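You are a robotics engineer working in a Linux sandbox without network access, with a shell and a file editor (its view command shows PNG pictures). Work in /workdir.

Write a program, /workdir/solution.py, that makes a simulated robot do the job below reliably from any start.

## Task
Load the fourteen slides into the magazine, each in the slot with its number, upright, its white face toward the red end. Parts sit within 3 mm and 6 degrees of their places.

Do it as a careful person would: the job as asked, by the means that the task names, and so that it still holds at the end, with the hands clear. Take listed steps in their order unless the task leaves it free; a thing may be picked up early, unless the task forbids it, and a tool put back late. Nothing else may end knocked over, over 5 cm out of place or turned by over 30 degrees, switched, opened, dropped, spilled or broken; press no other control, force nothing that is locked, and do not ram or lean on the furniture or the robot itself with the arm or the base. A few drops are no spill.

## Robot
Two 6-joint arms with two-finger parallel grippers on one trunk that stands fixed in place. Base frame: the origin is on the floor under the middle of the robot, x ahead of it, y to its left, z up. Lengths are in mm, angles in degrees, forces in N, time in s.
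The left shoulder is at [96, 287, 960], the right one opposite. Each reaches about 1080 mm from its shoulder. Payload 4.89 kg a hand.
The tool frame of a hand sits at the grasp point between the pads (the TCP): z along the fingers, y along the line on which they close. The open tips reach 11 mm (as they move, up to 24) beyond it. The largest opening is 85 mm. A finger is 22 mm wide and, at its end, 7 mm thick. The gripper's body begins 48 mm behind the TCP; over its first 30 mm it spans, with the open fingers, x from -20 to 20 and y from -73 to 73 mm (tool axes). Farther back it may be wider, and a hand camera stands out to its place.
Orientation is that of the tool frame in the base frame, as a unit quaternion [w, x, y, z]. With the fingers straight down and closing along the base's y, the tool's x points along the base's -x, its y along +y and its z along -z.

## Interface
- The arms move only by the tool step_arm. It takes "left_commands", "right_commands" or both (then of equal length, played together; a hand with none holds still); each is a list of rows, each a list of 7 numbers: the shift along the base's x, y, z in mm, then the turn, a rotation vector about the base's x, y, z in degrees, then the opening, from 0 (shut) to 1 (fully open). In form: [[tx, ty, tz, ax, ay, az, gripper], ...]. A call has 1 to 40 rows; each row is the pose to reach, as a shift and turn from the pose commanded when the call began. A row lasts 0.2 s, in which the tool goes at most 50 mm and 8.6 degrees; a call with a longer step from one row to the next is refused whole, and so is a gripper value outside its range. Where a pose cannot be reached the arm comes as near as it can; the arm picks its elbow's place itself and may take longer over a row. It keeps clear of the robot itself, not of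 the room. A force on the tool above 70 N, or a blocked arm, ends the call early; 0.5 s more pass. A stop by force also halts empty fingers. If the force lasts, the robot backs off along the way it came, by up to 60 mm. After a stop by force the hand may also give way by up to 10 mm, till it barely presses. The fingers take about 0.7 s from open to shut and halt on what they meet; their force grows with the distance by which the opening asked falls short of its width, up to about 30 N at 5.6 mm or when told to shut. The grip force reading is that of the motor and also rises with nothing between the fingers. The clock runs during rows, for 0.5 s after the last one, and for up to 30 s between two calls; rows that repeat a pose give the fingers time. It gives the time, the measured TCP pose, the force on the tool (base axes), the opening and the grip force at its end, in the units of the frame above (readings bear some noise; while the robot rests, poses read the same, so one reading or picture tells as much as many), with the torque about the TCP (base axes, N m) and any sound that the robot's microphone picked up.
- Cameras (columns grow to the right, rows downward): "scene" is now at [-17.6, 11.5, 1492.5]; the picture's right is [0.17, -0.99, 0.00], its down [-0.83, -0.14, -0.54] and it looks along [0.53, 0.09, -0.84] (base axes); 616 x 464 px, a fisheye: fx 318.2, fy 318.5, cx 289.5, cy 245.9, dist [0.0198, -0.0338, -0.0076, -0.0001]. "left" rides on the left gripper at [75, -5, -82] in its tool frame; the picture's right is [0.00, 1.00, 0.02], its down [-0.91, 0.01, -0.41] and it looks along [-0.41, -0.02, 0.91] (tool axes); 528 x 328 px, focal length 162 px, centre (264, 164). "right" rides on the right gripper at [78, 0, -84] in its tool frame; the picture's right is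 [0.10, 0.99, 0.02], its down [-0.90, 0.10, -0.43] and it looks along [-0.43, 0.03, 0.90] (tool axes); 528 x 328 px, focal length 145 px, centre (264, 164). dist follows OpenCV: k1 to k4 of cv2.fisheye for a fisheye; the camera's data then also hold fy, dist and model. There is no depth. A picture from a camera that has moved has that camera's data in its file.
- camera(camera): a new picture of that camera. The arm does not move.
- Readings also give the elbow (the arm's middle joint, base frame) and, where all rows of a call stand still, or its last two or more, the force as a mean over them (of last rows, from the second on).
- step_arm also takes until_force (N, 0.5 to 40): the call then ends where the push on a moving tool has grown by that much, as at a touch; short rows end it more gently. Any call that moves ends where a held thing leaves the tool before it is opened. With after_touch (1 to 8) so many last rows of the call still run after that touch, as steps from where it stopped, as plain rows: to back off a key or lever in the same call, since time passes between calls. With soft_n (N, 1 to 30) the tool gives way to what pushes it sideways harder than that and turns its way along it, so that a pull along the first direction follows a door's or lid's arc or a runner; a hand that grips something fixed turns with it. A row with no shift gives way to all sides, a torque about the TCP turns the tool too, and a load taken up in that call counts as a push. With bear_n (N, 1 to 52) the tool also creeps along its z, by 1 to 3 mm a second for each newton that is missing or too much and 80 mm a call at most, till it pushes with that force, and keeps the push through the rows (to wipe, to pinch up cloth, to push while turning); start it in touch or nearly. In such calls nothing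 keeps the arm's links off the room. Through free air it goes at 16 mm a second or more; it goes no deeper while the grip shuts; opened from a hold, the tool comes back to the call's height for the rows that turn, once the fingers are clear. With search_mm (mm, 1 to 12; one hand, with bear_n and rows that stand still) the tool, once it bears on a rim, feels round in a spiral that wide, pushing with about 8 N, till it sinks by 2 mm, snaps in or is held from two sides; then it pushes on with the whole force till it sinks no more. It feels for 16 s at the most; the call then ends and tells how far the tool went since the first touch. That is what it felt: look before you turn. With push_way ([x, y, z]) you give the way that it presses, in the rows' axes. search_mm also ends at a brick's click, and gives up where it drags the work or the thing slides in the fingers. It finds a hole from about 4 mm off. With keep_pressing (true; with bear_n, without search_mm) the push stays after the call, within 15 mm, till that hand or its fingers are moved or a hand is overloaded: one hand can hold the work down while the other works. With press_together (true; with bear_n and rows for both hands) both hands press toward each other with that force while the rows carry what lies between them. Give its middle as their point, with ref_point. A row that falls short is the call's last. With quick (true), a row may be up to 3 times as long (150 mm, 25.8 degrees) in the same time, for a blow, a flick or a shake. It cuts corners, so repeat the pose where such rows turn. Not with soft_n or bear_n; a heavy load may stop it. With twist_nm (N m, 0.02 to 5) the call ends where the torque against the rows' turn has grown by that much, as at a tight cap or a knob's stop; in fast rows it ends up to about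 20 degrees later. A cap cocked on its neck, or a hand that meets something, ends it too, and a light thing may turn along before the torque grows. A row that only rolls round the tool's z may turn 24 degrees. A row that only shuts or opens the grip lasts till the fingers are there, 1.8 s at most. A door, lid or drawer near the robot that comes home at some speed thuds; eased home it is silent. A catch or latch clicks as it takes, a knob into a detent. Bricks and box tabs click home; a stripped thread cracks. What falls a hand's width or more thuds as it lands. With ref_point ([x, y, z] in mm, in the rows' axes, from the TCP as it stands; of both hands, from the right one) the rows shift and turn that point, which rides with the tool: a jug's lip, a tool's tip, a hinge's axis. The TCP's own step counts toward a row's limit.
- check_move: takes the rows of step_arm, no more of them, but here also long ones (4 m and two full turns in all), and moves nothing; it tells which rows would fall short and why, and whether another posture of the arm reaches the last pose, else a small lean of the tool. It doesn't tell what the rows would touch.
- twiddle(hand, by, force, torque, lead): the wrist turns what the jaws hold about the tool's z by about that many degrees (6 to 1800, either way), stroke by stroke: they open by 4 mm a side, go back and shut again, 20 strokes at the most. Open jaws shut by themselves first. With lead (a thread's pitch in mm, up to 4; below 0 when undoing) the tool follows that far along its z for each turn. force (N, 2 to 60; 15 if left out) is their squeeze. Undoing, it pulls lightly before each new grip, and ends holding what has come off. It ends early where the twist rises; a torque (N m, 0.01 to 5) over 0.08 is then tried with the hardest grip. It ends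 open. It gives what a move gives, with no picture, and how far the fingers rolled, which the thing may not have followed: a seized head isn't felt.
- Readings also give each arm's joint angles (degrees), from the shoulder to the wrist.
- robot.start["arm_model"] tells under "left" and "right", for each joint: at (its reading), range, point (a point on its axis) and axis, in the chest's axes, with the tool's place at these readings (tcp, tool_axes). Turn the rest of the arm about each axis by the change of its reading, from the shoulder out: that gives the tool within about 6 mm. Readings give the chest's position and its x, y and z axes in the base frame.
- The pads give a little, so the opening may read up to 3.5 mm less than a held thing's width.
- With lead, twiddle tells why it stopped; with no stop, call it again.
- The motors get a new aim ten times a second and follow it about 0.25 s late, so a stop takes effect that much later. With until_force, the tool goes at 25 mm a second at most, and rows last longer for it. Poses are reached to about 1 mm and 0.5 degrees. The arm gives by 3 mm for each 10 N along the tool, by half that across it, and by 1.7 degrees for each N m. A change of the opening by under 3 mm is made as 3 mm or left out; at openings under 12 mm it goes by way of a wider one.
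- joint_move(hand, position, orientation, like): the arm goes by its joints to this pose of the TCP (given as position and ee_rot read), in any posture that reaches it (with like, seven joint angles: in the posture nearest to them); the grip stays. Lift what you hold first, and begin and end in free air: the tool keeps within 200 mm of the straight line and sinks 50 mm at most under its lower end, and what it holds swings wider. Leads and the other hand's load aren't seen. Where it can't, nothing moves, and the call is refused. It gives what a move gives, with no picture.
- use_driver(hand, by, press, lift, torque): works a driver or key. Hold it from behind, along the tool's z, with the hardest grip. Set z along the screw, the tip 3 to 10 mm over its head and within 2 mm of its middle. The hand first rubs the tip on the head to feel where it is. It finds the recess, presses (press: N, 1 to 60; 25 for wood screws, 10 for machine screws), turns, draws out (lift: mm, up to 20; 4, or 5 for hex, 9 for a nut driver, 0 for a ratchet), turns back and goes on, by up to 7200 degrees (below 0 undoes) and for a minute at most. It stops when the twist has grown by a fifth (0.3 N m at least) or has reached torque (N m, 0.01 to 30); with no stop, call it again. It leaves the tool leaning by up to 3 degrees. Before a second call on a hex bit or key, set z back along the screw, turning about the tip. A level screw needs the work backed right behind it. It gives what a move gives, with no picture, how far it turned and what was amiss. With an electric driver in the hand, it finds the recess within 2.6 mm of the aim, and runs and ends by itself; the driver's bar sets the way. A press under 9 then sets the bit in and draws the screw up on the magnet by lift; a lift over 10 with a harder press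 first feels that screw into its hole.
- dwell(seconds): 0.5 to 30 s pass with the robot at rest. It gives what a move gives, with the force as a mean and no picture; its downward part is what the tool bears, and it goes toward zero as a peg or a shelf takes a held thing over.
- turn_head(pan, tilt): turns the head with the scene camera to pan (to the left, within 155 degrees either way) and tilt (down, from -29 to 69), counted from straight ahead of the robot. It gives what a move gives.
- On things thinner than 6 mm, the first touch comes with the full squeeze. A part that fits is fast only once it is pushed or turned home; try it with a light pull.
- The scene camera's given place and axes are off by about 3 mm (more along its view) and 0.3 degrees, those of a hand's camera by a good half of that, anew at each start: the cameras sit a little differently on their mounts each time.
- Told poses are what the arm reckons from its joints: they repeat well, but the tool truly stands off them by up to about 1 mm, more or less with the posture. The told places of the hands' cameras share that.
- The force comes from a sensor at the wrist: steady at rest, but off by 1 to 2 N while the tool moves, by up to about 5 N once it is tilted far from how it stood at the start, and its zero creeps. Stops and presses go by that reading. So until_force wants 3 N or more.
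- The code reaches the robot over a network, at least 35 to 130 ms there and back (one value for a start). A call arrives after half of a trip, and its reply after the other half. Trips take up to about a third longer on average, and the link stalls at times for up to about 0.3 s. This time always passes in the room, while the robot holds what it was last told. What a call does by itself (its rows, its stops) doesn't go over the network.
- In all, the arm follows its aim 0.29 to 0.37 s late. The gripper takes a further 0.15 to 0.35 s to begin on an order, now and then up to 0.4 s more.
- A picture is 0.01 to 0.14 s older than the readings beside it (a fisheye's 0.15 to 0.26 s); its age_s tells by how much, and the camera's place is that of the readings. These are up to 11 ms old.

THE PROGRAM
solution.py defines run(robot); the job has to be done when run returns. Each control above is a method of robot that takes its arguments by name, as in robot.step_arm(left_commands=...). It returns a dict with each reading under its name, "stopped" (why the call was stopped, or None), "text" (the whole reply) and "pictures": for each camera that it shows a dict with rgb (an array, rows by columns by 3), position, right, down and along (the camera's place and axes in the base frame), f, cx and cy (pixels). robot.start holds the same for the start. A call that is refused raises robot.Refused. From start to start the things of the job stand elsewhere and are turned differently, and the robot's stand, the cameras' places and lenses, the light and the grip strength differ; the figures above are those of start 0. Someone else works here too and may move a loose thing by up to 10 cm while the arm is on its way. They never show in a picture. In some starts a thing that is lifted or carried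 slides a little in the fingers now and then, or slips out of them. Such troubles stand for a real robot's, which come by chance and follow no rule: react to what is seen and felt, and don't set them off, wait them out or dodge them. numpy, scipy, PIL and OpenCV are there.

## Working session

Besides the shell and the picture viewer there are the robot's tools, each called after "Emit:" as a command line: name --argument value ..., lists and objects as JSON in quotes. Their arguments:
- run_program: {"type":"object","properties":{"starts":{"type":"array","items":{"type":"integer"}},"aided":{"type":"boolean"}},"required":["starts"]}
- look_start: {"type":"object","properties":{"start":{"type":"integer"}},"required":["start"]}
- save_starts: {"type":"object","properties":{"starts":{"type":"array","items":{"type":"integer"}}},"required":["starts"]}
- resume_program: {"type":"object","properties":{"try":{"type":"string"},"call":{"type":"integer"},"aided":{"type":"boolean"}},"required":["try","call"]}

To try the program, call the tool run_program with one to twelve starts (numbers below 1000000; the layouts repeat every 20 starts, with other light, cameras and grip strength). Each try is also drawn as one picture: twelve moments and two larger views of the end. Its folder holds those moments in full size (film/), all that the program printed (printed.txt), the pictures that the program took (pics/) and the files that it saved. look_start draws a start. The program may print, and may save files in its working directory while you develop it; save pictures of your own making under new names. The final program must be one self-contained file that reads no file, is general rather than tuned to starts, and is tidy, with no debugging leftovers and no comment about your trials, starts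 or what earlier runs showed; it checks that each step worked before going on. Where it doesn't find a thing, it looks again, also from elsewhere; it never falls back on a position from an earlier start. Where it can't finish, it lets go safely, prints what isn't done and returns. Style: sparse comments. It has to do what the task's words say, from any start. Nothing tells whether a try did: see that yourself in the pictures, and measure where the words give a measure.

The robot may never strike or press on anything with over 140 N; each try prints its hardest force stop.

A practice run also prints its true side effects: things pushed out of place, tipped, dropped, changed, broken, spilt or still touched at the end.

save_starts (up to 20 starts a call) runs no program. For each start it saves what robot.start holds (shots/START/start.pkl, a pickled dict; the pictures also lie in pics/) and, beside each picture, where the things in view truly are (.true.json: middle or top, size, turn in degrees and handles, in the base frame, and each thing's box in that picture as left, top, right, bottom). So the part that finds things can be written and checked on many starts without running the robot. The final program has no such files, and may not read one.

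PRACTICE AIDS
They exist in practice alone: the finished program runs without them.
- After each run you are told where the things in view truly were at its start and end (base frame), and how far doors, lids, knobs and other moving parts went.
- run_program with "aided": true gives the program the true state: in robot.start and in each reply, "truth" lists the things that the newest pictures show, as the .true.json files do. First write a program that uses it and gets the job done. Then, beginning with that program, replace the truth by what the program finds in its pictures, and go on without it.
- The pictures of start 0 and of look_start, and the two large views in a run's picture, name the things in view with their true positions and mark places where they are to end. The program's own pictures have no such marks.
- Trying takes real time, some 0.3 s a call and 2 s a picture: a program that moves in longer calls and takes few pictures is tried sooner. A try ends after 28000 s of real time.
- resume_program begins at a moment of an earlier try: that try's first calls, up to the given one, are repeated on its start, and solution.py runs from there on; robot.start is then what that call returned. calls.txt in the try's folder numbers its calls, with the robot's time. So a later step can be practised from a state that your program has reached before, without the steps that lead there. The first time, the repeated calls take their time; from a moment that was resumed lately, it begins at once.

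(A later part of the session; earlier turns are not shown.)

```bash
cd /workdir && cat src/b_vision.py
```

```text
# ---------------------------------------------------------------- outlines

class Outline:
    """A thing's edges in short pieces, each with the normals of the two faces that meet there."""

    def __init__(self, solids, piece, edges):
        self.solids = solids
        pieces = []
        for start, end, faces in edges:
            cuts = np.linspace(start, end, int(np.ceil(length(end - start) / piece)) + 1)
            pieces += [((a + b) / 2, (b - a) * 0.4, faces) for a, b in zip(cuts, cuts[1:])]
        self.middles, self.halves, self.faces = map(np.array, zip(*pieces))
        self.ways = np.eye(3)[abs(self.halves).argmax(1)]


def box_edges(*limits):
    """The edges of a box; each face's normal is as long as that face is wide."""
    edges, sizes = [], np.ptp(limits, axis=1)
    for along, i, j in product(range(3), (0, 1), (0, 1)):
        u, v = (along + 1) % 3, (along + 2) % 3
        ends, faces = np.zeros((2, 3)), np.zeros((2, 3))
        ends[:, along], ends[:, u], ends[:, v] = limits[along], limits[u][i], limits[v][j]
        faces[0, u], faces[1, v] = (2 * i - 1) * sizes[v], (2 * j - 1) * sizes[u]
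        if sizes[along] > 10:
            edges.append((*ends, faces))
    return edges


def top_edges(sides, *limits):
    return [edge for edge in box_edges(*limits) if np.sign(edge[2].sum(0)).tolist() in [[*side, 1] for side in sides]]


def print_edges(normal, *limits):
    """The edges of a rectangle that is printed on a face."""
    return [(a, b, [normal, normal]) for a, b, faces in box_edges(*limits) if faces.sum(0) @ normal > 0]


LINE = Outline(NOTHING, 6, [(np.array([0, -15, 0]), np.array([0, 15, 0]), [(12, 0, 0)] * 2)])
SLIDE = Outline(SLIDE_BOX @ np.diag([0.9, 0.99, 0.99, 1]), 13,
                box_edges((-1.5, 1.5), (-25, 25), (-25, 25))
                + print_edges((12, 0, 0), (1.5, 1.5), (-18, 18), (-12, 12))
                + print_edges((-12, 0, 0), (-1.5, -1.5), (-18, 18), (-12, 12)))
MAGAZINE = Outline(MAGAZINE_BOXES, 9,
                   top_edges([(-1, 0), (1, 0), (0, 1)], (-96.7, 96.7), (-43.7, 43.7), (0, 8))
                   + top_edges([(-1, 0), (1, 0)], (-94.9, -88.4), (-28.9, 28.9), (8, 32.6))
                   + top_edges([(0, -1), (0, 1)], (-88, 88), (-29, 29), (8, WALL_TOP))
                   + print_edges((0, 0, 10), (-84.4, 84.4), (-43.2, -30.3), (8.4, 8.4)))
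STAND = Outline(STAND_BOXES @ np.diag([0.99, 0.99, 0.99, 1]), 25,
                [edge for box in STAND_BOXES
                 for edge in top_edges([(-1, 0), (1, 0), (0, -1), (0, 1)], *apply(box, [[-1] * 3, [1] * 3]).T)])


# ---------------------------------------------------------------- pictures

class View:
    """A picture with its camera."""

    def __init__(self, picture, mount_error=np.eye(4)):
        self.rgb = picture["rgb"].astype(np.float32)
        self.size = np.array(self.rgb.shape[1::-1])
        told = shift(*picture["position"])
        told[:3, :3] = Rotation.from_matrix(np.transpose([picture[k] for k in ("right", "down", "along")])).as_matrix()
        self.pose = told @ mount_error
        self.focal = np.array([picture["f"], picture.get("fy", picture["f"])])
        self.centre = np.array([picture["cx"], picture["cy"]]) - 0.5
        self.fisheye = picture.get("dist")
        self.depth = np.pad(np.full(self.size[::-1] - 6, np.inf), 3, constant_values=-np.inf)

    @property
    def eye(self):
        return self.pose[:3, 3]

    def project(self, points):
        local = (points - self.eye) @ self.pose[:3, :3]
        flat = local[..., :2] / np.maximum(local[..., 2:], 1.0)
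        if self.fisheye is not None:
            radius = length(flat)[..., None]
            flat = unit(flat) * np.arctan(radius) * np.polyval([*self.fisheye[::-1], 1], np.arctan(radius) ** 2)
        return self.centre + self.focal * flat

    def rays(self, pixels):
        flat = (pixels - self.centre) / self.focal
        return flat @ self.pose[:3, :2].T + self.pose[:3, 2]

    def colours(self, pixels):
        grid = pixels.reshape(len(pixels), -1, 2).astype(np.float32)
        colours = cv2.remap(self.rgb, grid, None, cv2.INTER_CUBIC, borderMode=cv2.BORDER_REPLICATE)
        return colours.reshape(pixels.shape[:-1] + (3,))

    def relative_to(self, frame):
        view = copy(self)
        view.pose = inv(frame) @ self.pose
        return view

    def among(self, solids):
        """This view, knowing that these boxes hide what lies behind them."""
        view = copy(self)
        view.depth = self.depth.copy()
        for box in solids:
            corners = self.project(apply(box, list(product((-1, 1), repeat=3))))
            (left, top), (right, bottom) = np.clip([corners.min(0), corners.max(0) + 1], 0, self.size).astype(int)
            part = view.depth[top:bottom, left:right]
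            rays = self.rays(np.mgrid[top:bottom, left:right][::-1].reshape(2, -1).T)
            np.minimum(part, first_hit(self.eye, rays, box[None]).reshape(part.shape), out=part)
        return view

    def shows(self, points):
        cells = np.clip(self.project(points) + 0.5, 0, self.size - 1).astype(int)
        return (points - self.eye) @ self.pose[:3, 2] < self.depth[cells[..., 1], cells[..., 0]] + 1.5

    @cached_property
    def doubled(self):
        """The picture at twice its size, with its shadows lifted."""
        lifted = 16 * np.sqrt(cv2.GaussianBlur(self.rgb, (0, 0), 0.5))
        return cv2.resize(lifted, None, fx=2, fy=2, interpolation=cv2.INTER_CUBIC)

    @cached_property
    def edge_distances(self):
        """For each of twelve directions, the distance to the nearest edge running that way, in tenths of a pixel."""
        mixed = self.doubled @ np.float32([[0.33, 0.35, 0.2], [0.33, -0.35, 0.2], [0.33, 0, -0.4]])
        across, down = (cv2.Sobel(mixed, cv2.CV_32F, *order) for order in ((1, 0), (0, 1)))
        strongest = np.hypot(across, down).argmax(-1)[..., None]
        across, down = (np.take_along_axis(slope, strongest, -1)[..., 0] for slope in (across, down))
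        floor = max(9.0, 3.2 * np.median(np.hypot(across, down)))
        edges = cv2.Canny(np.int16(8 * across), np.int16(8 * down), 6 * floor, 10 * floor, L2gradient=True) > 0
        way = np.arctan2(across, -down)
        maps = [cv2.distanceTransform(np.uint8(~edges | (abs(np.sin(way - k * np.pi / 12)) > 0.3)), cv2.DIST_L2, 3)
                for k in range(12)]
        return np.uint8(np.minimum(maps, 50) * 5)

    def agreement(self, outline, poses, tolerance):
        """For many poses: the outline's length that lies on edges, and its whole length, by the thing's axes."""
        axes = poses[:, :3, :3].swapaxes(1, 2)
        middles = outline.middles @ axes + poses[:, None, :3, 3]
        pixels = self.project(middles)
        runs = self.project(middles + outline.halves @ axes) - pixels
        toward = unit((axes @ (self.eye - poses[:, :3, 3])[..., None])[..., 0])
        facing = np.maximum(toward @ outline.faces[:, 0].T, toward @ outline.faces[:, 1].T) > 1.5
        shown = self.shows(middles)
        weights = np.minimum(length(runs), 6) * facing * np.where(shown, 1, 0.3)
        cells = np.clip(2 * pixels + 1, 0, 2 * self.size - 1).astype(int)
        ways = np.round(np.arctan2(runs[..., 1], runs[..., 0]) * 12 / np.pi).astype(int) % 12
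        misses = self.edge_distances[ways, cells[..., 1], cells[..., 0]] / (10 * tolerance)
        matched = np.where(shown, 1 / (1 + misses ** 4), 0.5)
        return np.array([weights * matched @ outline.ways, weights @ outline.ways])

    def sight(self, outline, pose, reach):
        """The outline's visible pieces; for each, the nearest edge point, its normal and whether there is one."""
        middles, halves = apply(pose, outline.middles), outline.halves @ pose[:3, :3].T
        toward = apply(inv(pose), self.eye) - outline.middles
        widths = (outline.faces @ toward[..., None])[..., 0] * self.focal[0] / length(toward)[:, None] ** 2
        first, last = self.project(middles - halves), self.project(middles + halves)
        seen = (widths.max(1) > 1) & self.shows(middles - halves) & self.shows(middles + halves)
        seen &= (length(last - first) > 2) & (first_hit(self.eye, middles - self.eye, pose @ outline.solids) > 1)
        if not seen.any():
            return seen, np.empty((0, 2)), np.empty((0, 2)), np.empty(0, bool)
        normals = unit(last - first)[seen] @ [[0, 1], [-1, 0]]
        offsets = np.arange(-reach - 1, reach + 1.01, 0.25)
        lines = np.linspace(first[seen], last[seen], 8, axis=1)
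        profiles = self.colours(lines[:, :, None] + normals[:, None, None] * offsets[:, None]).mean(1)
        slopes = length(profiles[:, 6:] - profiles[:, :-6]) / np.sqrt(profiles.mean((1, 2)) + 10)[:, None]
        before, peaks, after = slopes[:, :-2], slopes[:, 1:-1], slopes[:, 2:]
        places = offsets[4:-4] + 0.125 * (before - after) / np.minimum(before - 2 * peaks + after, -1e-6)
        merits = np.sqrt(peaks) * (peaks >= before) * (peaks > after) * (peaks > 0.7)
        best = (merits * np.exp(-(offsets[4:-4] / reach) ** 2)).argmax(1)
        found = self.project(middles[seen]) + normals * places[np.arange(len(best)), best, None]
        return seen, found, normals, merits.max(1) > 0


# ---------------------------------------------------------------- fitting

def balance(matched, shown):
    """The share of an outline that was found; edges along each axis have to agree."""
    shares = (matched + 0.5) / (shown + 2)
    weights = np.sqrt(shown) + 1e-9
    return np.exp((weights * np.log(shares)).sum(-1) / weights.sum(-1))


def score(outline, views, poses, tolerance):
    parts = np.array_split(poses, 1 + len(poses) * len(outline.middles) // 100000)
    return np.concatenate([balance(*sum(view.agreement(outline, part, tolerance) for view in views)) for part in parts])


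def polish(rate, pose, spread, tolerances=(3.0, 2.2, 1.6, 1.2, 1.0), count=150):
    """A narrowing random search round a pose."""
    random = np.random.default_rng(0)
    for k, tolerance in enumerate(tolerances):
        steps = random.normal(size=(count, 6)) * spread * 0.6 ** k
        steps[0] = 0
        scores = rate(advance(pose, steps), tolerance)
        pose = advance(pose, steps[scores.argmax()])
    return scores.max(), pose


def adjust(outline, views, sights, placings, state, reach):
    """A robust least-squares step. placings maps a state to the thing's pose as each view shows it."""
    def misses(values):
        return np.concatenate([((view.project(apply(pose, outline.middles[seen])) - found) * normals).sum(1)
                               for view, pose, (seen, found, normals, _) in zip(views, placings(values), sights)])

    trust, first = np.concatenate([sight[3] for sight in sights]), misses(state)
    prior, change = np.eye(len(state)), np.zeros(len(state))
    slopes = np.array([(misses(state + 0.01 * step) - first) / 0.01 for step in prior])
    for scale in np.linspace(reach, reach / 3, 6):
        weighted = slopes * 3 * trust / (1 + ((first + change @ slopes) / scale) ** 2) ** 2
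        change = -np.linalg.solve(weighted @ slopes.T + prior, weighted @ first + state)
    ways = np.concatenate([outline.ways[sight[0]] for sight in sights])
    return balance(((trust > 0) & (abs(misses(state + change)) < 0.8)) @ ways, ways.sum(0)), state + change


def fit(outline, pose, views, slack):
    """Lays an outline on the edges near it. Gives the share of it that was found, and its pose."""
    state = np.zeros(6)
    for reach in (2.5, 1.75, 1.5):
        sights = [view.sight(outline, advance(pose, state * slack), reach) for view in views]
        share, state = adjust(outline, views, sights, lambda s: [advance(pose, s * slack)] * len(views), state, reach)
    return share, advance(pose, state * slack)


def track(outline, pose, views, slack):
    """Finds a thing that is off by about the slack, given for each of the six coordinates."""
    rough = polish(partial(score, outline, views), pose, slack, count=400)[1]
    starts = [pose] + [rough @ shift(x) for x in (0, -3, 3, -6, 6)]
    return max((fit(outline, start, views, slack) for start in starts), key=itemgetter(0))


def calibrate(magazine, views):
    """The magazine's pose and the camera's mounting error that explain all views together."""
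    def unpack(values):
        return advance(magazine, values[:6] * (5, 5, 0.3, 0, 0, 3)), nudge(values[6:] * (2, 2, 3, 0.2, 0.2, 0.2))

    def placings(values):
        pose, mount = unpack(values)
        return [view.pose @ inv(view.pose @ mount) @ pose for view in views]

    poses = [track(MAGAZINE, magazine, [view], (4, 4, 2, 0, 0, 1))[1] for view in views]
    state = np.zeros(12)
    for reach in (8.0, 2.0, 1.5, 1.5):
        sights = [view.sight(MAGAZINE, pose, min(reach, 2)) for view, pose in zip(views, poses)]
        share, state = adjust(MAGAZINE, views, sights, placings, state, reach)
        poses = placings(state)
    return share, *unpack(state)


# ---------------------------------------------------------------- finding

def best_apart(scores, poses, count, radius, degrees=180.0):
    """The best poses, leaving out those that are like a better one."""
    order, chosen = np.argsort(-scores), []
    while len(order) and len(chosen) < count:
        chosen.append(poses[order[0]])
        near = distance(poses[order], chosen[-1]) < radius
        alike = (poses[order, :3, :3] * chosen[-1][:3, :3]).sum(1).min(1) >= np.cos(np.radians(degrees)) - 1e-6
        order = order[~(near & alike)]
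    return chosen


def redness(view, points):
    colours = view.colours(view.project(points)) / (np.median(view.rgb, axis=(0, 1)) + 1)
    return (colours[..., 0] - colours[..., 1:].max(-1)) / (colours[..., 0] + 0.5) * view.shows(points)


def table_grid(height, step):
    return np.mgrid[300:1150:step, -600:700:step, height:height + 0.5][..., 0].transpose(1, 2, 0)


def find_stands(view, table):
    """Tries the stand's outline wherever the picture is full of edges."""
    grid = table_grid(table, 10)
    pixels = view.project(grid + (0, 0, 20))
    cells = np.clip(2 * pixels + 1, 0, 2 * view.size - 1).astype(int)
    busy = np.float32((view.edge_distances.min(0)[cells[..., 1], cells[..., 0]] < 25) & view.shows(grid))
    places = grid.reshape(-1, 3)[np.argsort(-cv2.blur(busy, (15, 15)).ravel())[:1500]]
    poses = nudge([(*place, 0, 0, yaw) for place in places for yaw in range(0, 360, 8)])
    rate = partial(score, STAND, [view])
    seeds = best_apart(rate(poses, 2.5), poses, 24, 30, 20)
    scores, poses = map(np.array, zip(*[polish(rate, seed, (6, 6, 0, 0, 0, 3)) for seed in seeds]))
    return best_apart(scores[scores > 0.55], poses[scores > 0.55], 2, 170)


def find_magazine(views, table, stands):
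    """Tries the magazine's outline at every turn about the reddest spots. Gives its score and pose."""
    turns = np.array([turn("z", yaw) @ shift(90, 0, -32) for yaw in range(0, 360, 3)])
    grid = table_grid(table + 32, 3)
    red = np.sum([cv2.blur(redness(view, grid), (3, 3)) for view in views], axis=0).ravel()
    reddest = np.argsort(-red)[:2000]
    spots = best_apart(red[reddest], nudge(np.pad(grid.reshape(-1, 3)[reddest], [(0, 0), (0, 3)])), 80, 5)
    poses = joined(spot @ turns for spot in spots)
    for stand in stands:
        poses = poses[(abs(apply(inv(stand), poses[:, :3, 3])[:, :2]) > (110, 140)).any(1)]
    rate = partial(score, MAGAZINE, views)
    seeds = best_apart(rate(poses, 3.0), poses, 10, 8, 20)
    return max((polish(rate, seed, (5, 5, 0, 0, 0, 2)) for seed in seeds), key=itemgetter(0), default=(0.0, None))


def straight_edges(views, table, centre, radius):
    """Lines of about a slide's size that the views agree on, as poses with y along them, and their lengths."""
    heights = table + np.mgrid[2:92:2.5, -10:11:10].reshape(2, -1).T @ [[1, 1], [1, -1]]
    found = []
    for view in views:
        lines = cv2.createLineSegmentDetector().detect(np.uint8(view.doubled.mean(-1).clip(0, 255)))[0]
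        rays = view.rays(np.reshape([] if lines is None else lines, (-1, 2, 2)) / 2 - 0.25)
        rays = rays[(rays[..., 2] < -0.2).all(1)]
        ends = view.eye + rays[:, None] * ((heights - view.eye[2]) / rays[:, None, :, 2])[..., None]
        middles, runs = ends.mean(2), ends[:, :, 1] - ends[:, :, 0]
        likely = (length(runs) > 27) & (length(runs) < 57) & (length(middles[..., :2] - centre[:2]) < radius)
        likely &= (heights > table - 3).all(1)
        poses = np.tile(np.eye(4), likely.shape + (1, 1))
        level = unit(np.cross((0, 0, 1), runs))
        poses[..., :3, :] = np.stack([np.cross(unit(runs), level), unit(runs), level, middles], axis=-1)
        scores = np.zeros(likely.shape)
        scores[likely] = score(LINE, views, poses[likely], 1.3)
        scores -= 0.01 * np.minimum(abs(length(runs) - 48), abs(length(runs) - 35))
        for line, ranking in enumerate(np.argsort(-scores)[:, :3]):
            found += [(poses[line, k], length(runs[line, k])) for k in ranking if scores[line, k] > 0.45]
    return found


def likeness(views, poses):
    """How far each pose shows a plain frame round a window of other colours."""
    frame = [(y, z) for y in (-21.5, 21.5) for z in (-18, -8, 0, 8, 18)] + list(product((-12, 12), (-18.5, 18.5)))
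    spots = np.array(frame + list(product((-13, 0, 13), (-8, 0, 8))))
    parts = np.eye(2)[np.int8(np.arange(len(spots)) >= len(frame))]
    agreed = shown = 0.0
    for view in views:
        facing = (poses[:, :3, 0] * unit(view.eye - poses[:, :3, 3])).sum(1, keepdims=True)
        middles = poses[:, :3, 3] + poses[:, :3, 0] * np.sign(facing) * THICK / 2
        points = middles[:, None] + spots @ poses[:, :3, 1:3].swapaxes(1, 2)
        cells = np.clip(2 * view.project(points) + 1, 0, 2 * view.size - 1).astype(int)
        colours = np.log(view.doubled[cells[..., 1], cells[..., 0]].clip(0) + 30)
        visible = view.shows(points)
        ranked = np.sort(np.where(visible[..., None], colours, 9)[:, :len(frame)], axis=1)
        colours -= ranked[np.arange(len(poses)), visible[:, :len(frame)].sum(1) // 2, None]
        light = colours.mean(2)
        alike = 1 / (1 + ((light / 0.06) ** 2 + (length(colours - light[..., None]) / 0.05) ** 2) ** 2)
        weights = visible * np.clip(4 * abs(facing) - 0.6, 0, 1)
        agreed += weights * np.where(parts[:, 0], alike, 1 - alike) @ parts
        shown += weights @ parts
    return (agreed / np.maximum(shown, 0.45 * len(views) * parts.sum(0))).prod(1)


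def slide_rating(views, poses, tolerance):
    return score(SLIDE, views, poses, tolerance) * np.sqrt(likeness(views, poses))


def levelled(pose):
    """The pose turned so that the axis nearest to the vertical is vertical."""
    axis = pose[:3, abs(pose[2, :3]).argmax()]
    plumb = (0, 0, np.sign(axis[2]))
    return advance(pose, [0, 0, 0, *unit(np.cross(axis, plumb)) * angle(axis, plumb)])


def refine_slide(pose, views):
    """The slide's rating and exact pose. One that seems about upright or flat is taken to be so."""
    results = [(1.0, fit(SLIDE, pose, views, (2, 2, 2, 4, 4, 4))[1])]
    if abs(pose[2, :3]).max() > 0.93:
        start = polish(partial(slide_rating, views), levelled(pose), (2, 2, 2, 0, 0, 3), (1.5, 1.2, 1.0), 80)[1]
        results.append((1.06, fit(SLIDE, start, views, (2, 2, 2, 0, 0, 3))[1]))
    return max(((bonus * slide_rating(views, pose[None], 1.0)[0], pose) for bonus, pose in results), key=itemgetter(0))


def find_slides(views, table, centre, radius, solids, least):
    """Slides in any pose near a place: each straight edge is tried as one of a slide's."""
    views = [view.among(solids) for view in views]
    rolls = np.array([turn("y", roll) for roll in range(0, 360, 15)])
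    poses = []
    for edge, size in straight_edges(views, table, centre, radius):
        spare = (SIDE - size) / 2
        poses += [edge @ rolls @ shift(0, along, SIDE / 2) @ turn("x", quarter)
                  for along in ((0,) if spare < 3 else (-spare, spare)) for quarter in (0, 90)]
        if size < 40:
            poses.append(edge @ rolls @ shift(z=12))
    poses = joined(poses)
    poses = poses[lowest(poses @ SLIDE_BOX) > table - 6]
    for solid in solids:
        inner = np.array([(0, y, z, 1) for y in (-15, 0, 15) for z in (-11, 11)])
        poses = poses[(abs((inv(solid) @ poses @ inner.T)[:, :3]).max(1) > 1).all(1)]
    poses = poses[likeness(views, poses) > 0.35]
    rate = partial(slide_rating, views)
    seeds = best_apart(rate(poses, 2.0), poses, 90, 12, 35)
    polished = [polish(rate, seed, (2, 2, 2, 4, 4, 4), (2.0, 1.5, 1.2, 1.0), 80) for seed in seeds]
    polished.sort(key=itemgetter(0), reverse=True)
    found = []
    for _, pose in sorted((refine_slide(pose, views) for _, pose in polished[:36]), key=itemgetter(0), reverse=True):
        if any(distance(pose, other) < 8 or gap(pose @ SLIDE_BOX, other @ SLIDE_BOX) < -2 for other in found):
            continue
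        if slide_rating(views, pose[None], 1.0)[0] > least and length((pose[:3, 3] - centre)[:2]) < radius:
            found.append(pose)
            views = [view.among(pose @ SLIDE_BOX) for view in views]
    return found


def find_hold(hold, views):
    """The rating and pose of a held slide, which may have slid or swung between the pads."""
    x, z, swing = np.mgrid[-6:7:2, -5:9, -60:61:2].reshape(3, -1)
    guesses = shift(z=TIP - 4) @ nudge(np.transpose([x, 0 * x, z, 0 * x, swing, 0 * x])) @ shift(z=4 - TIP) @ hold
    guesses = joined([guesses, guesses @ turn("x", 90)])
    odds = np.exp(-0.06 * abs(x) - 0.02 * abs(z) - 0.05 * np.sqrt(abs(swing).clip(0, 9)))
    best = guesses[(slide_rating(views, guesses, 1.0) * np.r_[odds, 0.9 * odds]).argmax()]
    hold = fit(SLIDE, best, views, (0.6, 0.4, 0.7, 0.5, 1, 0.5))[1]
    return slide_rating(views, hold[None], 1.0)[0], hold


# ---------------------------------------------------------------- reading

# The digits 0 to 9 as bitmaps of 16 by 20 cells of half a millimetre.
FONT = (
    "03c00ff01ff83c383838383c381c781c781c781c781c781c781c381c383c38383c381ff00fe007c0",
    "01c007c00fc03fc031c001c001c001c001c001c001c001c001c001c001c001c001c03ffe3ffe3ffc",
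    "07e01ff83ff83c3c781c101c001c003c007800f801f003e007800f001e003c003c007ffc7ffe7ffc",
    "07c01ff03ff87878703800380038003800f003e003e000f80038003c001c703c783c3ff83ff00fc0",
    "007000f801f801f803f8073806380e380c381838383830387038fffefffe7ffe0038003800380030",
    "3ffc3ffc3ff838003800380078007bf07ff87ffc783c001c001e001e001e783c787c3ff83ff00fe0",
    "03e00ff00ff81c3c3c103800380038c03bf83ff83c3c381c381c381c381c381c1c3c1ff80ff003c0",
    "3ffe3ffe3ffe001e001c003c0038007000f000e001e001c003c003c0078007800780078007800700",
    "07e01ff81ffc3c3c381c381c381c3c381ff80ff01ff83c3c381c781e781e381e381c3e7c1ff807e0",
    "03c00ff01ff83c3c381c781c781e781e381e3c3e1ffe1ffe079c001c001c081c3c381ff81ff007c0",
)


def number_image(number):
    image = np.zeros((24, 44), np.float32)
    for k, digit in enumerate(str(number)):
        glyph = np.unpackbits(np.frombuffer(bytes.fromhex(FONT[int(digit)]), np.uint8)).reshape(20, 16)
        left = 14 + 16 * (k - (len(str(number)) - 1) / 2)
        image += cv2.warpAffine(np.float32(glyph), np.float32([[1, 0, left], [0, 1, 2]]), (44, 24))
    return image


def pattern(images):
    """Images as unit vectors, rid of the smooth shading along their rows."""
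    shading = np.linalg.qr(np.vander(np.linspace(-1, 1, images.shape[-1]), 2))[0]
    return unit((images - images @ shading @ shading.T).reshape(-1, images.shape[-2] * images.shape[-1]))


def read_band(view, pose):
    """How well each number correlates with the band above the slide's window."""
    z, y = np.mgrid[-28.25:-8.5:0.25, -12.25:12.5:0.25]
    pixels = view.project(apply(pose, np.dstack([0 * y + THICK / 2, -y, z])))
    band = -view.colours(pixels).mean(2)
    cuts = pattern(np.lib.stride_tricks.sliding_window_view(band, (47, 87))[..., ::2, ::2])
    cell = [2 * length(np.diff(pixels, axis=axis)).mean() for axis in (1, 0)]
    return np.max([(cuts @ pattern(np.array([
        cv2.GaussianBlur(number_image(n), (0, 0), blur / cell[0], sigmaY=blur / cell[1], borderType=cv2.BORDER_CONSTANT)
        for n in NUMBERS])).T).max(0) for blur in (0.5, 0.7, 0.95, 1.25)], axis=0)




def facing(eye, pose):
    """The cosine of the angle at which the white face is seen."""
    return unit(eye - apply(pose, BAND)) @ pose[:3, 0]


class Slide:
    """A slide's pose, the views that it rests on, and the evidence for each number."""

    def __init__(self, pose, views):
        self.pose, self.views = pose, views
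        self.evidence = np.zeros(len(NUMBERS))

    def read(self, view, pose):
        """Takes in what the view shows of the number. Gives the pose, turned to agree with the print."""
        for turned in pose @ SYMMETRIES:
            if facing(view.eye, turned) > 0.4 and view.shows(apply(turned, BAND)):
                match = read_band(view, turned)
                if match.max() > 0.8:
                    self.evidence -= np.log(1 - match.clip(0) ** 2)
                    return turned
        return pose

    def number(self, seated):
        """The number, once it stands out from all others."""
        merits = self.evidence - 0.7 * np.isin(NUMBERS, list(seated))
        second, first = np.argsort(merits)[-2:]
        return NUMBERS[first] if self.evidence.any() and merits[first] - merits[second] > 0.5 else None
```

```bash
cd /workdir && cat src/c_arm.py src/d_plan.py
```

```text
# ---------------------------------------------------------------- arms

class Arm:
    UPPER, FORE, OFFSET, WRIST, HAND = 425.0, 392.0, 134.0, 100.0, 242.0

    def __init__(self, name, start):
        self.name = name
        self.side = 1 if name == "left" else -1
        self.base = np.add(start["arm_model"][name]["point"][0], start["chest position"])
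        self.home = shift(*self.base + (410, -self.side * 110, 210)) @ DOWN
        self.mount_error = np.eye(4)
        self.held = None
        self.read(start)
        self.aim = self.pose
        self.opening = min(self.width, FULL_OPENING)
        self.told_mount = inv(self.pose) @ View(start["pictures"][name]).pose

    def read(self, reply):
        w, x, y, z = reply[self.name + "_ee_rot"]
        self.pose = shift(*reply[self.name + "_position"])
        self.pose[:3, :3] = Rotation.from_quat([x, y, z, w]).as_matrix()
        self.width = reply[self.name + "_width"]
        self.force = np.array(reply[self.name + "_ft_force"])

    def posture(self, tool):
        """Heading and the wrist's pitch, roll and spin; the elbow's bend; the forearm's end."""
        wrist = apply(tool, [0, 0, -self.HAND])
        way = wrist - self.base
        heading = bearing(way) + self.side * np.degrees(np.arcsin(min(1, self.OFFSET / length(way[:2]))))
        local = turn("z", -heading) @ tool @ DOWN
        pitch, roll, spin = Rotation.from_matrix(local[:3, :3]).as_euler("YXZ", degrees=True)
        end = wrist + apply(turn("ZY", [heading, pitch]), [-self.WRIST, self.side * self.OFFSET, 0])
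        cosine = (length(end - self.base) ** 2 - self.UPPER ** 2 - self.FORE ** 2) / (2 * self.UPPER * self.FORE)
        return np.array([heading, pitch, roll, spin]), np.degrees(np.arccos(np.clip(cosine, -1, 1))), end

    def reaches(self, tool, table):
        (_, pitch, roll, spin), elbow, end = self.posture(tool)
        return (16 < elbow < 143 and -95 < pitch < 55 and abs(roll) < 54 and abs(spin) < 172
                and min(end[2], apply(tool, [0, 0, -self.HAND])[2]) > table + 150)

    def solids(self, tool):
        """Boxes round the gripper and the wrist's links."""
        (heading, pitch, _, _), _, end = self.posture(tool)
        inward = -self.side * self.OFFSET
        links = boxes([(-45, 45), (self.side * 55, inward), (-45, 45)],
                      [(-58, self.WRIST), (inward - 45, inward + 45), (-45, 45)])
        return joined([tool @ gripper_boxes(self.width if self.held is not None else self.opening),
                       shift(*end) @ turn("ZY", [heading, pitch]) @ links])

    def glide(self, start, goal, speed):
        """Row poses along a straight line, turning the way that the wrist's range allows."""
        first, last = self.posture(start)[0], self.posture(goal)[0]
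        count = max(1, int(np.ceil(length(goal[:3, 3] - start[:3, 3]) / speed)))
        while True:
            poses = []
            for t in np.linspace(0, 1, count + 1):
                heading, *wrist = first + t * (last - first)
                place = start[:3, 3] + t * (goal[:3, 3] - start[:3, 3])
                poses.append(shift(*place) @ turn("z", heading) @ turn("YXZ", wrist) @ DOWN)
            widest = max(length(difference(a, b)[3:]) for a, b in zip(poses, poses[1:]))
            if widest <= 8.2:
                return poses[1:]
            count = int(np.ceil(count * widest / 8.1))

    def path(self, goals, speed):
        poses = [self.aim]
        for goal in goals:
            poses += self.glide(poses[-1], goal, speed)
        return poses[1:]

    def rows(self, poses):
        return [[*difference(self.aim, pose).tolist(), self.opening / FULL_OPENING] for pose in poses]


class Rig:
    """Moves the arms, takes pictures and checks each move's outcome."""

    def __init__(self, robot):
        self.robot = robot
        self.arms = [Arm(name, robot.start) for name in ("left", "right")]

    def other(self, arm):
        return self.arms[arm is self.arms[0]]

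    def keep_apart(self, paths, count):
        least = min(-1.0, gap(*[arm.solids(arm.aim) for arm in self.arms]) - 0.5)
        for row in range(count):
            if gap(*[arm.solids(paths[arm][row] if arm in paths else arm.aim) for arm in self.arms]) < least:
                raise Trouble("the arms would meet")

    def play(self, paths, **options):
        """Runs the row poses of one or both arms. Tells whether a touch ended them."""
        count = max(map(len, paths.values()))
        paths = {arm: poses + poses[-1:] * (count - len(poses)) for arm, poses in paths.items()}
        self.keep_apart(paths, count)
        for first in range(0, count, 40):
            part = {arm: poses[first:first + 40] for arm, poses in paths.items()}
            commands = {arm.name + "_commands": arm.rows(poses) for arm, poses in part.items()}
            try:
                reply = self.robot.step_arm(**commands, **options)
            except self.robot.Refused as refusal:
                raise Trouble(f"a move was refused: {refusal}")
            stopped, short = reply["stopped"] or "", False
            for arm in self.arms:
                arm.read(reply)
            for arm, poses in part.items():
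                error = difference(poses[-1], arm.pose)
                short |= length(error) > 8
                arm.aim = arm.pose if stopped or length(error) > 8 else advance(poses[-1], error / 2)
            for arm in self.arms:
                if arm.held is not None and (arm.width < SIDE - 4.5 or arm in part and "left the tool" in stopped):
                    arm.held = None
                    raise Trouble(f"the slide slipped out of the {arm.name} hand")
            if "as was asked" in stopped:
                return True
            if stopped or short:
                raise Trouble(stopped or "the arm fell short of its goal")
        return False

    def move(self, arm, *goals, speed=45.0):
        self.play({arm: arm.path([*goals, goals[-1]], speed)})

    def move_both(self, goals, speed=45.0):
        self.play({arm: arm.path([*poses, poses[-1]], speed) for arm, poses in goals.items()})

    def feel(self, arm, *goals):
        """Moves gently; tells whether something was touched on the way."""
        return self.play({arm: arm.path(goals, 5.0)}, until_force=5.0)

    def ease(self, arm, *goals):
        if self.feel(arm, *goals):
            raise Trouble(f"something is in the way of the {arm.name} hand")

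    def grip(self, arm, opening):
        arm.opening = opening
        self.move(arm, arm.aim)

    def look(self, arm):
        picture = self.robot.camera(camera=arm.name)["pictures"][arm.name]
        return View(picture, arm.mount_error).among(arm.pose @ gripper_boxes(arm.width)[:5])


# ---------------------------------------------------------------- planning

def contact(holds):
    """The area of a slide's edge that lies under a pad. A hold is the slide's pose in the tool frame."""
    spots = np.mgrid[-24.5:25, -1:2, 1:2].reshape(3, -1)
    normals = holds[..., :3, 0]
    points = np.stack([unit(np.cross(normals, (0, 1, 0))), normals, holds[..., :3, 3]], axis=-1) @ spots
    return ((abs(points[..., 0, :]) < 11) & (points[..., 2, :] < TIP)).sum(-1)


def firm(holds):
    """Whether a hold still works when it comes out a little off."""
    return np.minimum(*[contact(shift(x, 0, 2.5) @ holds) for x in (-2.5, 2.5)]) >= 12


def edge_holds():
    """All ways to hold a slide by two opposite edges, the plainest first, and a cost for each."""
    options = []
    for (across, depth), lean, along, flip, quarter in product(
            ((0, 1.2), (0, 6), (-8, 1.2), (8, 1.2)), range(0, 360, 15), (-19, -16.2, -8, 0, 8, 16.2, 19),
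            (0, 180), (0, 90)):
        hold = shift(across, 0, TIP - depth) @ turn("y", lean) @ shift(z=along) @ turn("ZX", [flip, quarter])
        if contact(hold) >= 14 and lowest(hold @ SLIDE_BOX)[0] > -12:
            cost = (0.2 * abs(across) + 0.4 * abs(along - 16.2 * np.cos(np.radians(lean))) + 0.02 * quarter
                    + 0.1 * abs((lean + 45) % 90 - 45) + max(0, 28 - contact(hold)))
            options.append((cost, hold))
    return map(np.array, zip(*sorted(options, key=itemgetter(0))))


HOLD_COSTS, HOLDS = edge_holds()


def release_height(holds):
    """How far over its seat a slide is let go, so that the pads stay above its neighbours."""
    pads = (DOWN @ inv(holds))[..., None, :, :] @ PADS
    return np.maximum(SIDE / 2 + 1 - lowest(pads).min(-1), 0)


def backed(tool, height):
    """The pose from which open fingers come down past the gripped edges."""
    closing = tool[:3, 1]
    return shift(*height * unit((0, 0, 1) - closing[2] * closing)) @ tool


def eye_pose(arm, target, azimuth, away, height, tilt):
    """The tool pose that puts the hand's camera so far before and above a point."""
    return (shift(*target) @ turn("z", azimuth) @ shift(-away, 0, height) @ turn("y", -tilt) @ DOWN
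            @ shift(*-arm.told_mount[:3, 3]))


def reading_holds(arm, count=8000):
    """Slide poses in the tool frame that show the white face to the hand's camera, the clearest first."""
    random = np.random.default_rng(0)
    places = unit(random.uniform((-0.9, -0.6, 1), (0.9, 0.6, 1), (count, 3))) * random.uniform(90, 150, (count, 1))
    poses = nudge(np.c_[places, Rotation.from_quat(random.normal(size=(count, 4))).as_rotvec(degrees=True)])
    merits = -(poses[:, :3, 0] * places).sum(1) / length(places) ** 2
    return arm.told_mount @ poses[np.argsort(-merits)[:count // 4]]


def partners(hold, others, room):
    """Those of the other holds in which the second hand keeps clear of the first."""
    tools = hold @ inv(others)
    opened, closed = gripper_boxes(WIDE), gripper_boxes(SIDE)
    first = joined([opened, closed[:4]])
    second = joined([first, shift(z=-35) @ opened, shift(z=-70) @ opened])
    for k in np.flatnonzero((tools[:, 2, 2] > -0.2) & (tools[:, 2, 2] < 0.65)):
        if gap(first, tools[k] @ opened) > room and gap(first, tools[k] @ second) > room:
            yield others[k]


class Bench:
    """What is known of the things on the table, and the poses that follow from it."""

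    def __init__(self, arms):
        self.arms = arms
        self.table = np.mean(TABLE_RANGE)
        self.middle = self.magazine = None
        self.stands, self.loose, self.seated = [], [], set()
        self.setbacks = []

    def fixtures(self):
        return joined([self.magazine @ MAGAZINE_BOXES, self.loaded(self.magazine),
                       *[stand @ STAND_BOXES for stand in self.stands]])

    def loaded(self, magazine):
        return joined(slot_pose(magazine, number) @ SLIDE_BOX for number in self.seated)

    def obstacles(self, without=None):
        return joined([self.fixtures(), *[slide.pose @ SLIDE_BOX for slide in self.loose if slide is not without]])

    def nearest_arms(self, place):
        return sorted(self.arms, key=lambda arm: -arm.side * (place[1] - self.middle[1]))

    def allows(self, arm, *tools):
        """Whether the arm reaches the poses without unwinding its wrist, and its forearm stays over the work."""
        if not all(arm.reaches(tool, self.table) for tool in tools):
            return False
        angles, _, ends = map(np.array, zip(*map(arm.posture, tools)))
        ahead, aside = (ends - self.middle).T[:2]
        return np.ptp(angles[:, 3]) < 90 and (abs(aside) < 370 + np.clip(1.5 * (ahead + 275), 0, 170)).all()

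    def bare_spot(self):
        """A place near the magazine with nothing round it."""
        centre = self.magazine[:3, 3]
        places = centre + np.mgrid[-220:1:20, -200:201:20, :1].reshape(3, -1).T
        obstacles, probe = self.obstacles(), boxes([(-1, 1), (-1, 1), (0, CEILING)])
        return min(places, key=lambda place: length(place - centre) + 0.4 * abs(place[1])
                   + 3 * max(0, 75 - gap(shift(*place) @ probe, obstacles)))

    def failures(self, slide):
        return [tool for pose, tool in self.setbacks if distance(pose, slide.pose) < 10]

    def next_slide(self):
        """What lies on the magazine comes first, then what stands, from the lowest, then what lies, from the top."""
        def rank(slide):
            standing = abs(slide.pose[2, 0]) < 0.1
            return (len(self.failures(slide)), gap(slide.pose @ SLIDE_BOX, self.magazine @ MAGAZINE_SPACE) > 0,
                    not standing, slide.pose[1, 3] < self.middle[1], slide.pose[2, 3] * (1 if standing else -1))

        return min((slide for slide in self.loose if len(self.failures(slide)) < 5), key=rank, default=None)

    def plan_survey(self, centre, swing):
        """An arm and its poses for two slanting views of a place and one from above."""
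        ways = [stand[:3, 0] * np.sign(stand[0, 0]) for stand in self.stands if length(stand[:3, 3] - centre) < 120]
        azimuth = bearing([*ways, centre][0]) + swing
        for arm in self.nearest_arms(centre):
            slanting = [eye_pose(arm, centre, azimuth + offset, 165, 220, tilt)
                        for tilt in (22, 45) for offset in (-25, 25, -60, 60, -95, 95)]
            steep = [eye_pose(arm, centre, bearing(centre - arm.base), away, 250, tilt)
                     for away, tilt in ((30, 0), (50, 20), (100, 35), (200, 45), (-70, 0))]
            slanting, steep = ([tool for tool in tools if self.allows(arm, tool)] for tools in (slanting, steep))
            if len(slanting) >= 2 and steep:
                return arm, slanting[:2] + steep[:1]
        raise Trouble("a place is out of the hands' sight")

    def plan_peek(self, pose, arms):
        """An arm and its pose for a close look at the band of a standing slide."""
        obstacles, gripper = self.obstacles(), gripper_boxes(WIDE)
        for arm, tilt, swing in product(arms, (0, 20, 35, -20), (0, -18, 18, -36, 36)):
            tool = eye_pose(arm, apply(pose, BAND), bearing(-pose[:3, 0]) + swing, 76, 116, tilt)
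            if self.allows(arm, tool, shift(z=40) @ tool) and gap(tool @ gripper, obstacles) > 3:
                return arm, tool
        return None

    def plan_release(self, arm, hold, number):
        """The tool pose at which a slide is let go in its slot."""
        if release_height(hold) > 14:
            return None
        tool = shift(z=release_height(hold)) @ slot_pose(self.magazine, number) @ inv(hold)
        if self.allows(arm, tool, shift(z=80) @ tool) and gap(tool @ gripper_boxes(WIDE)[4:], self.fixtures()) > 4:
            return tool
        return None

    def plan_pick(self, slide):
        """The arm, hold and opening with which a slide is best taken."""
        number = slide.number(self.seated) or np.mean(NUMBERS)
        obstacles, failures = self.obstacles(slide), self.failures(slide)
        tools = slide.pose @ inv(HOLDS)
        leans = np.degrees(np.arccos(np.clip(-tools[:, 2, 2], -1, 1)))
        costs = HOLD_COSTS + 0.2 * leans + 3 * (HOLDS[:, 0, 0] < -0.5)
        for failure in failures:
            costs += 25 * (abs(tools[:, :3, 1] @ failure[:3, 1]) > 0.9) / (1 + distance(tools, failure) / 10)
        possible = (leans < 50) & (lowest(tools[:, None] @ PADS).min(1) > self.table - 3)
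        best = (np.inf, None)
        for k in filter(possible.__getitem__, np.argsort(costs)):
            for extra, arm in zip((0, 12), self.nearest_arms(slide.pose[:3, 3])):
                cost = costs[k] + extra
                if cost >= best[0] or not self.allows(arm, tools[k], backed(tools[k], 60), shift(z=100) @ tools[k]):
                    continue
                cost += 40 * (self.plan_release(arm, HOLDS[k], number) is None)
                for opening in (WIDE, NARROW):
                    if cost < best[0]:
                        swept = joined(backed(tools[k], height) @ gripper_boxes(opening) for height in (4, 40))
                        room = gap(swept, obstacles)
                        total = cost + WIDE - opening + 8 * max(0, 2.5 - room) + 30 * max(0, -room)
                        if room > -3 and total < best[0]:
                            best = (total, (arm, HOLDS[k], opening))
        if best[1] is None:
            raise Trouble("a slide cannot be gripped where it lies")
        return best[1]

    def plan_meeting(self, spot, holds):
        """A pose of the slide in the air at which each arm can take up its hold."""
        left, right = (holds[arm][2, :3] for arm in self.arms)
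        down, across = unit(left + right), unit(right - left)
        frame = np.eye(4)
        frame[:3, :3] = np.cross(across, -down), across, -down
        for height, pitch, yaw, roll in product((85, 135, 190), (10, 35), (0, -20, 20, -40, 40), (0, -10, 10)):
            pose = shift(*spot) @ shift(z=height) @ turn("ZYX", [yaw, -pitch, roll]) @ frame
            tools = {arm: pose @ inv(hold) for arm, hold in holds.items()}
            if all(self.allows(arm, tool, tool @ shift(z=-STANDOFF)) for arm, tool in tools.items()):
                first, second = (arm.solids(tool) for arm, tool in tools.items())
                both = joined([first, second])
                if (min(gap(first[6:], second), gap(first, second[6:])) > 5 and gap(both, self.obstacles()) > 15
                        and lowest(both).min() > self.table + 25):
                    return pose
        return None

    def plan_show(self, holder, viewer, hold):
        """The slide's pose and the second hand's hold for a look at the face toward the hold's x."""
        spot = self.bare_spot()
        bands = np.array([(3, y, z) for y in (-9, 9) for z in (-20, 20)])
        for other in partners(hold, reading_holds(viewer), 15):
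            eye = apply(inv(other), viewer.told_mount[:3, 3])
            grippers = joined([inv(hold) @ gripper_boxes(SIDE), inv(other) @ gripper_boxes(WIDE)[:5]])
            if first_hit(eye, bands - eye, grippers).min() > 1 and gap(SLIDE_BOX, grippers[-5:]) > 12:
                pose = self.plan_meeting(spot, {holder: hold, viewer: other})
                if pose is not None:
                    return pose, other
        raise Trouble("the slide cannot be shown to the other hand")

    def plan_handover(self, giver, taker, number):
        """The slide's pose and the taker's hold: one that fits the slot, or one from which it can be handed back so."""
        spot = self.bare_spot()
        holds = HOLDS[firm(HOLDS)]
        fitting = {arm: joined(hold[None] for hold in holds if self.plan_release(arm, hold, number) is not None)
                   for arm in self.arms}

        def meetings(first, hold, second, others):
            for other in partners(hold, others, 2.5):
                pose = self.plan_meeting(spot, {first: hold, second: other})
                if pose is not None:
                    yield pose, other

        for pose, other in meetings(giver, giver.held, taker, fitting[taker]):
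            return pose, other
        for pose, other in meetings(giver, giver.held, taker, holds):
            if next(meetings(taker, other, giver, fitting[giver]), None):
                return pose, other
        raise Trouble("no handover brings the slide upright")
```

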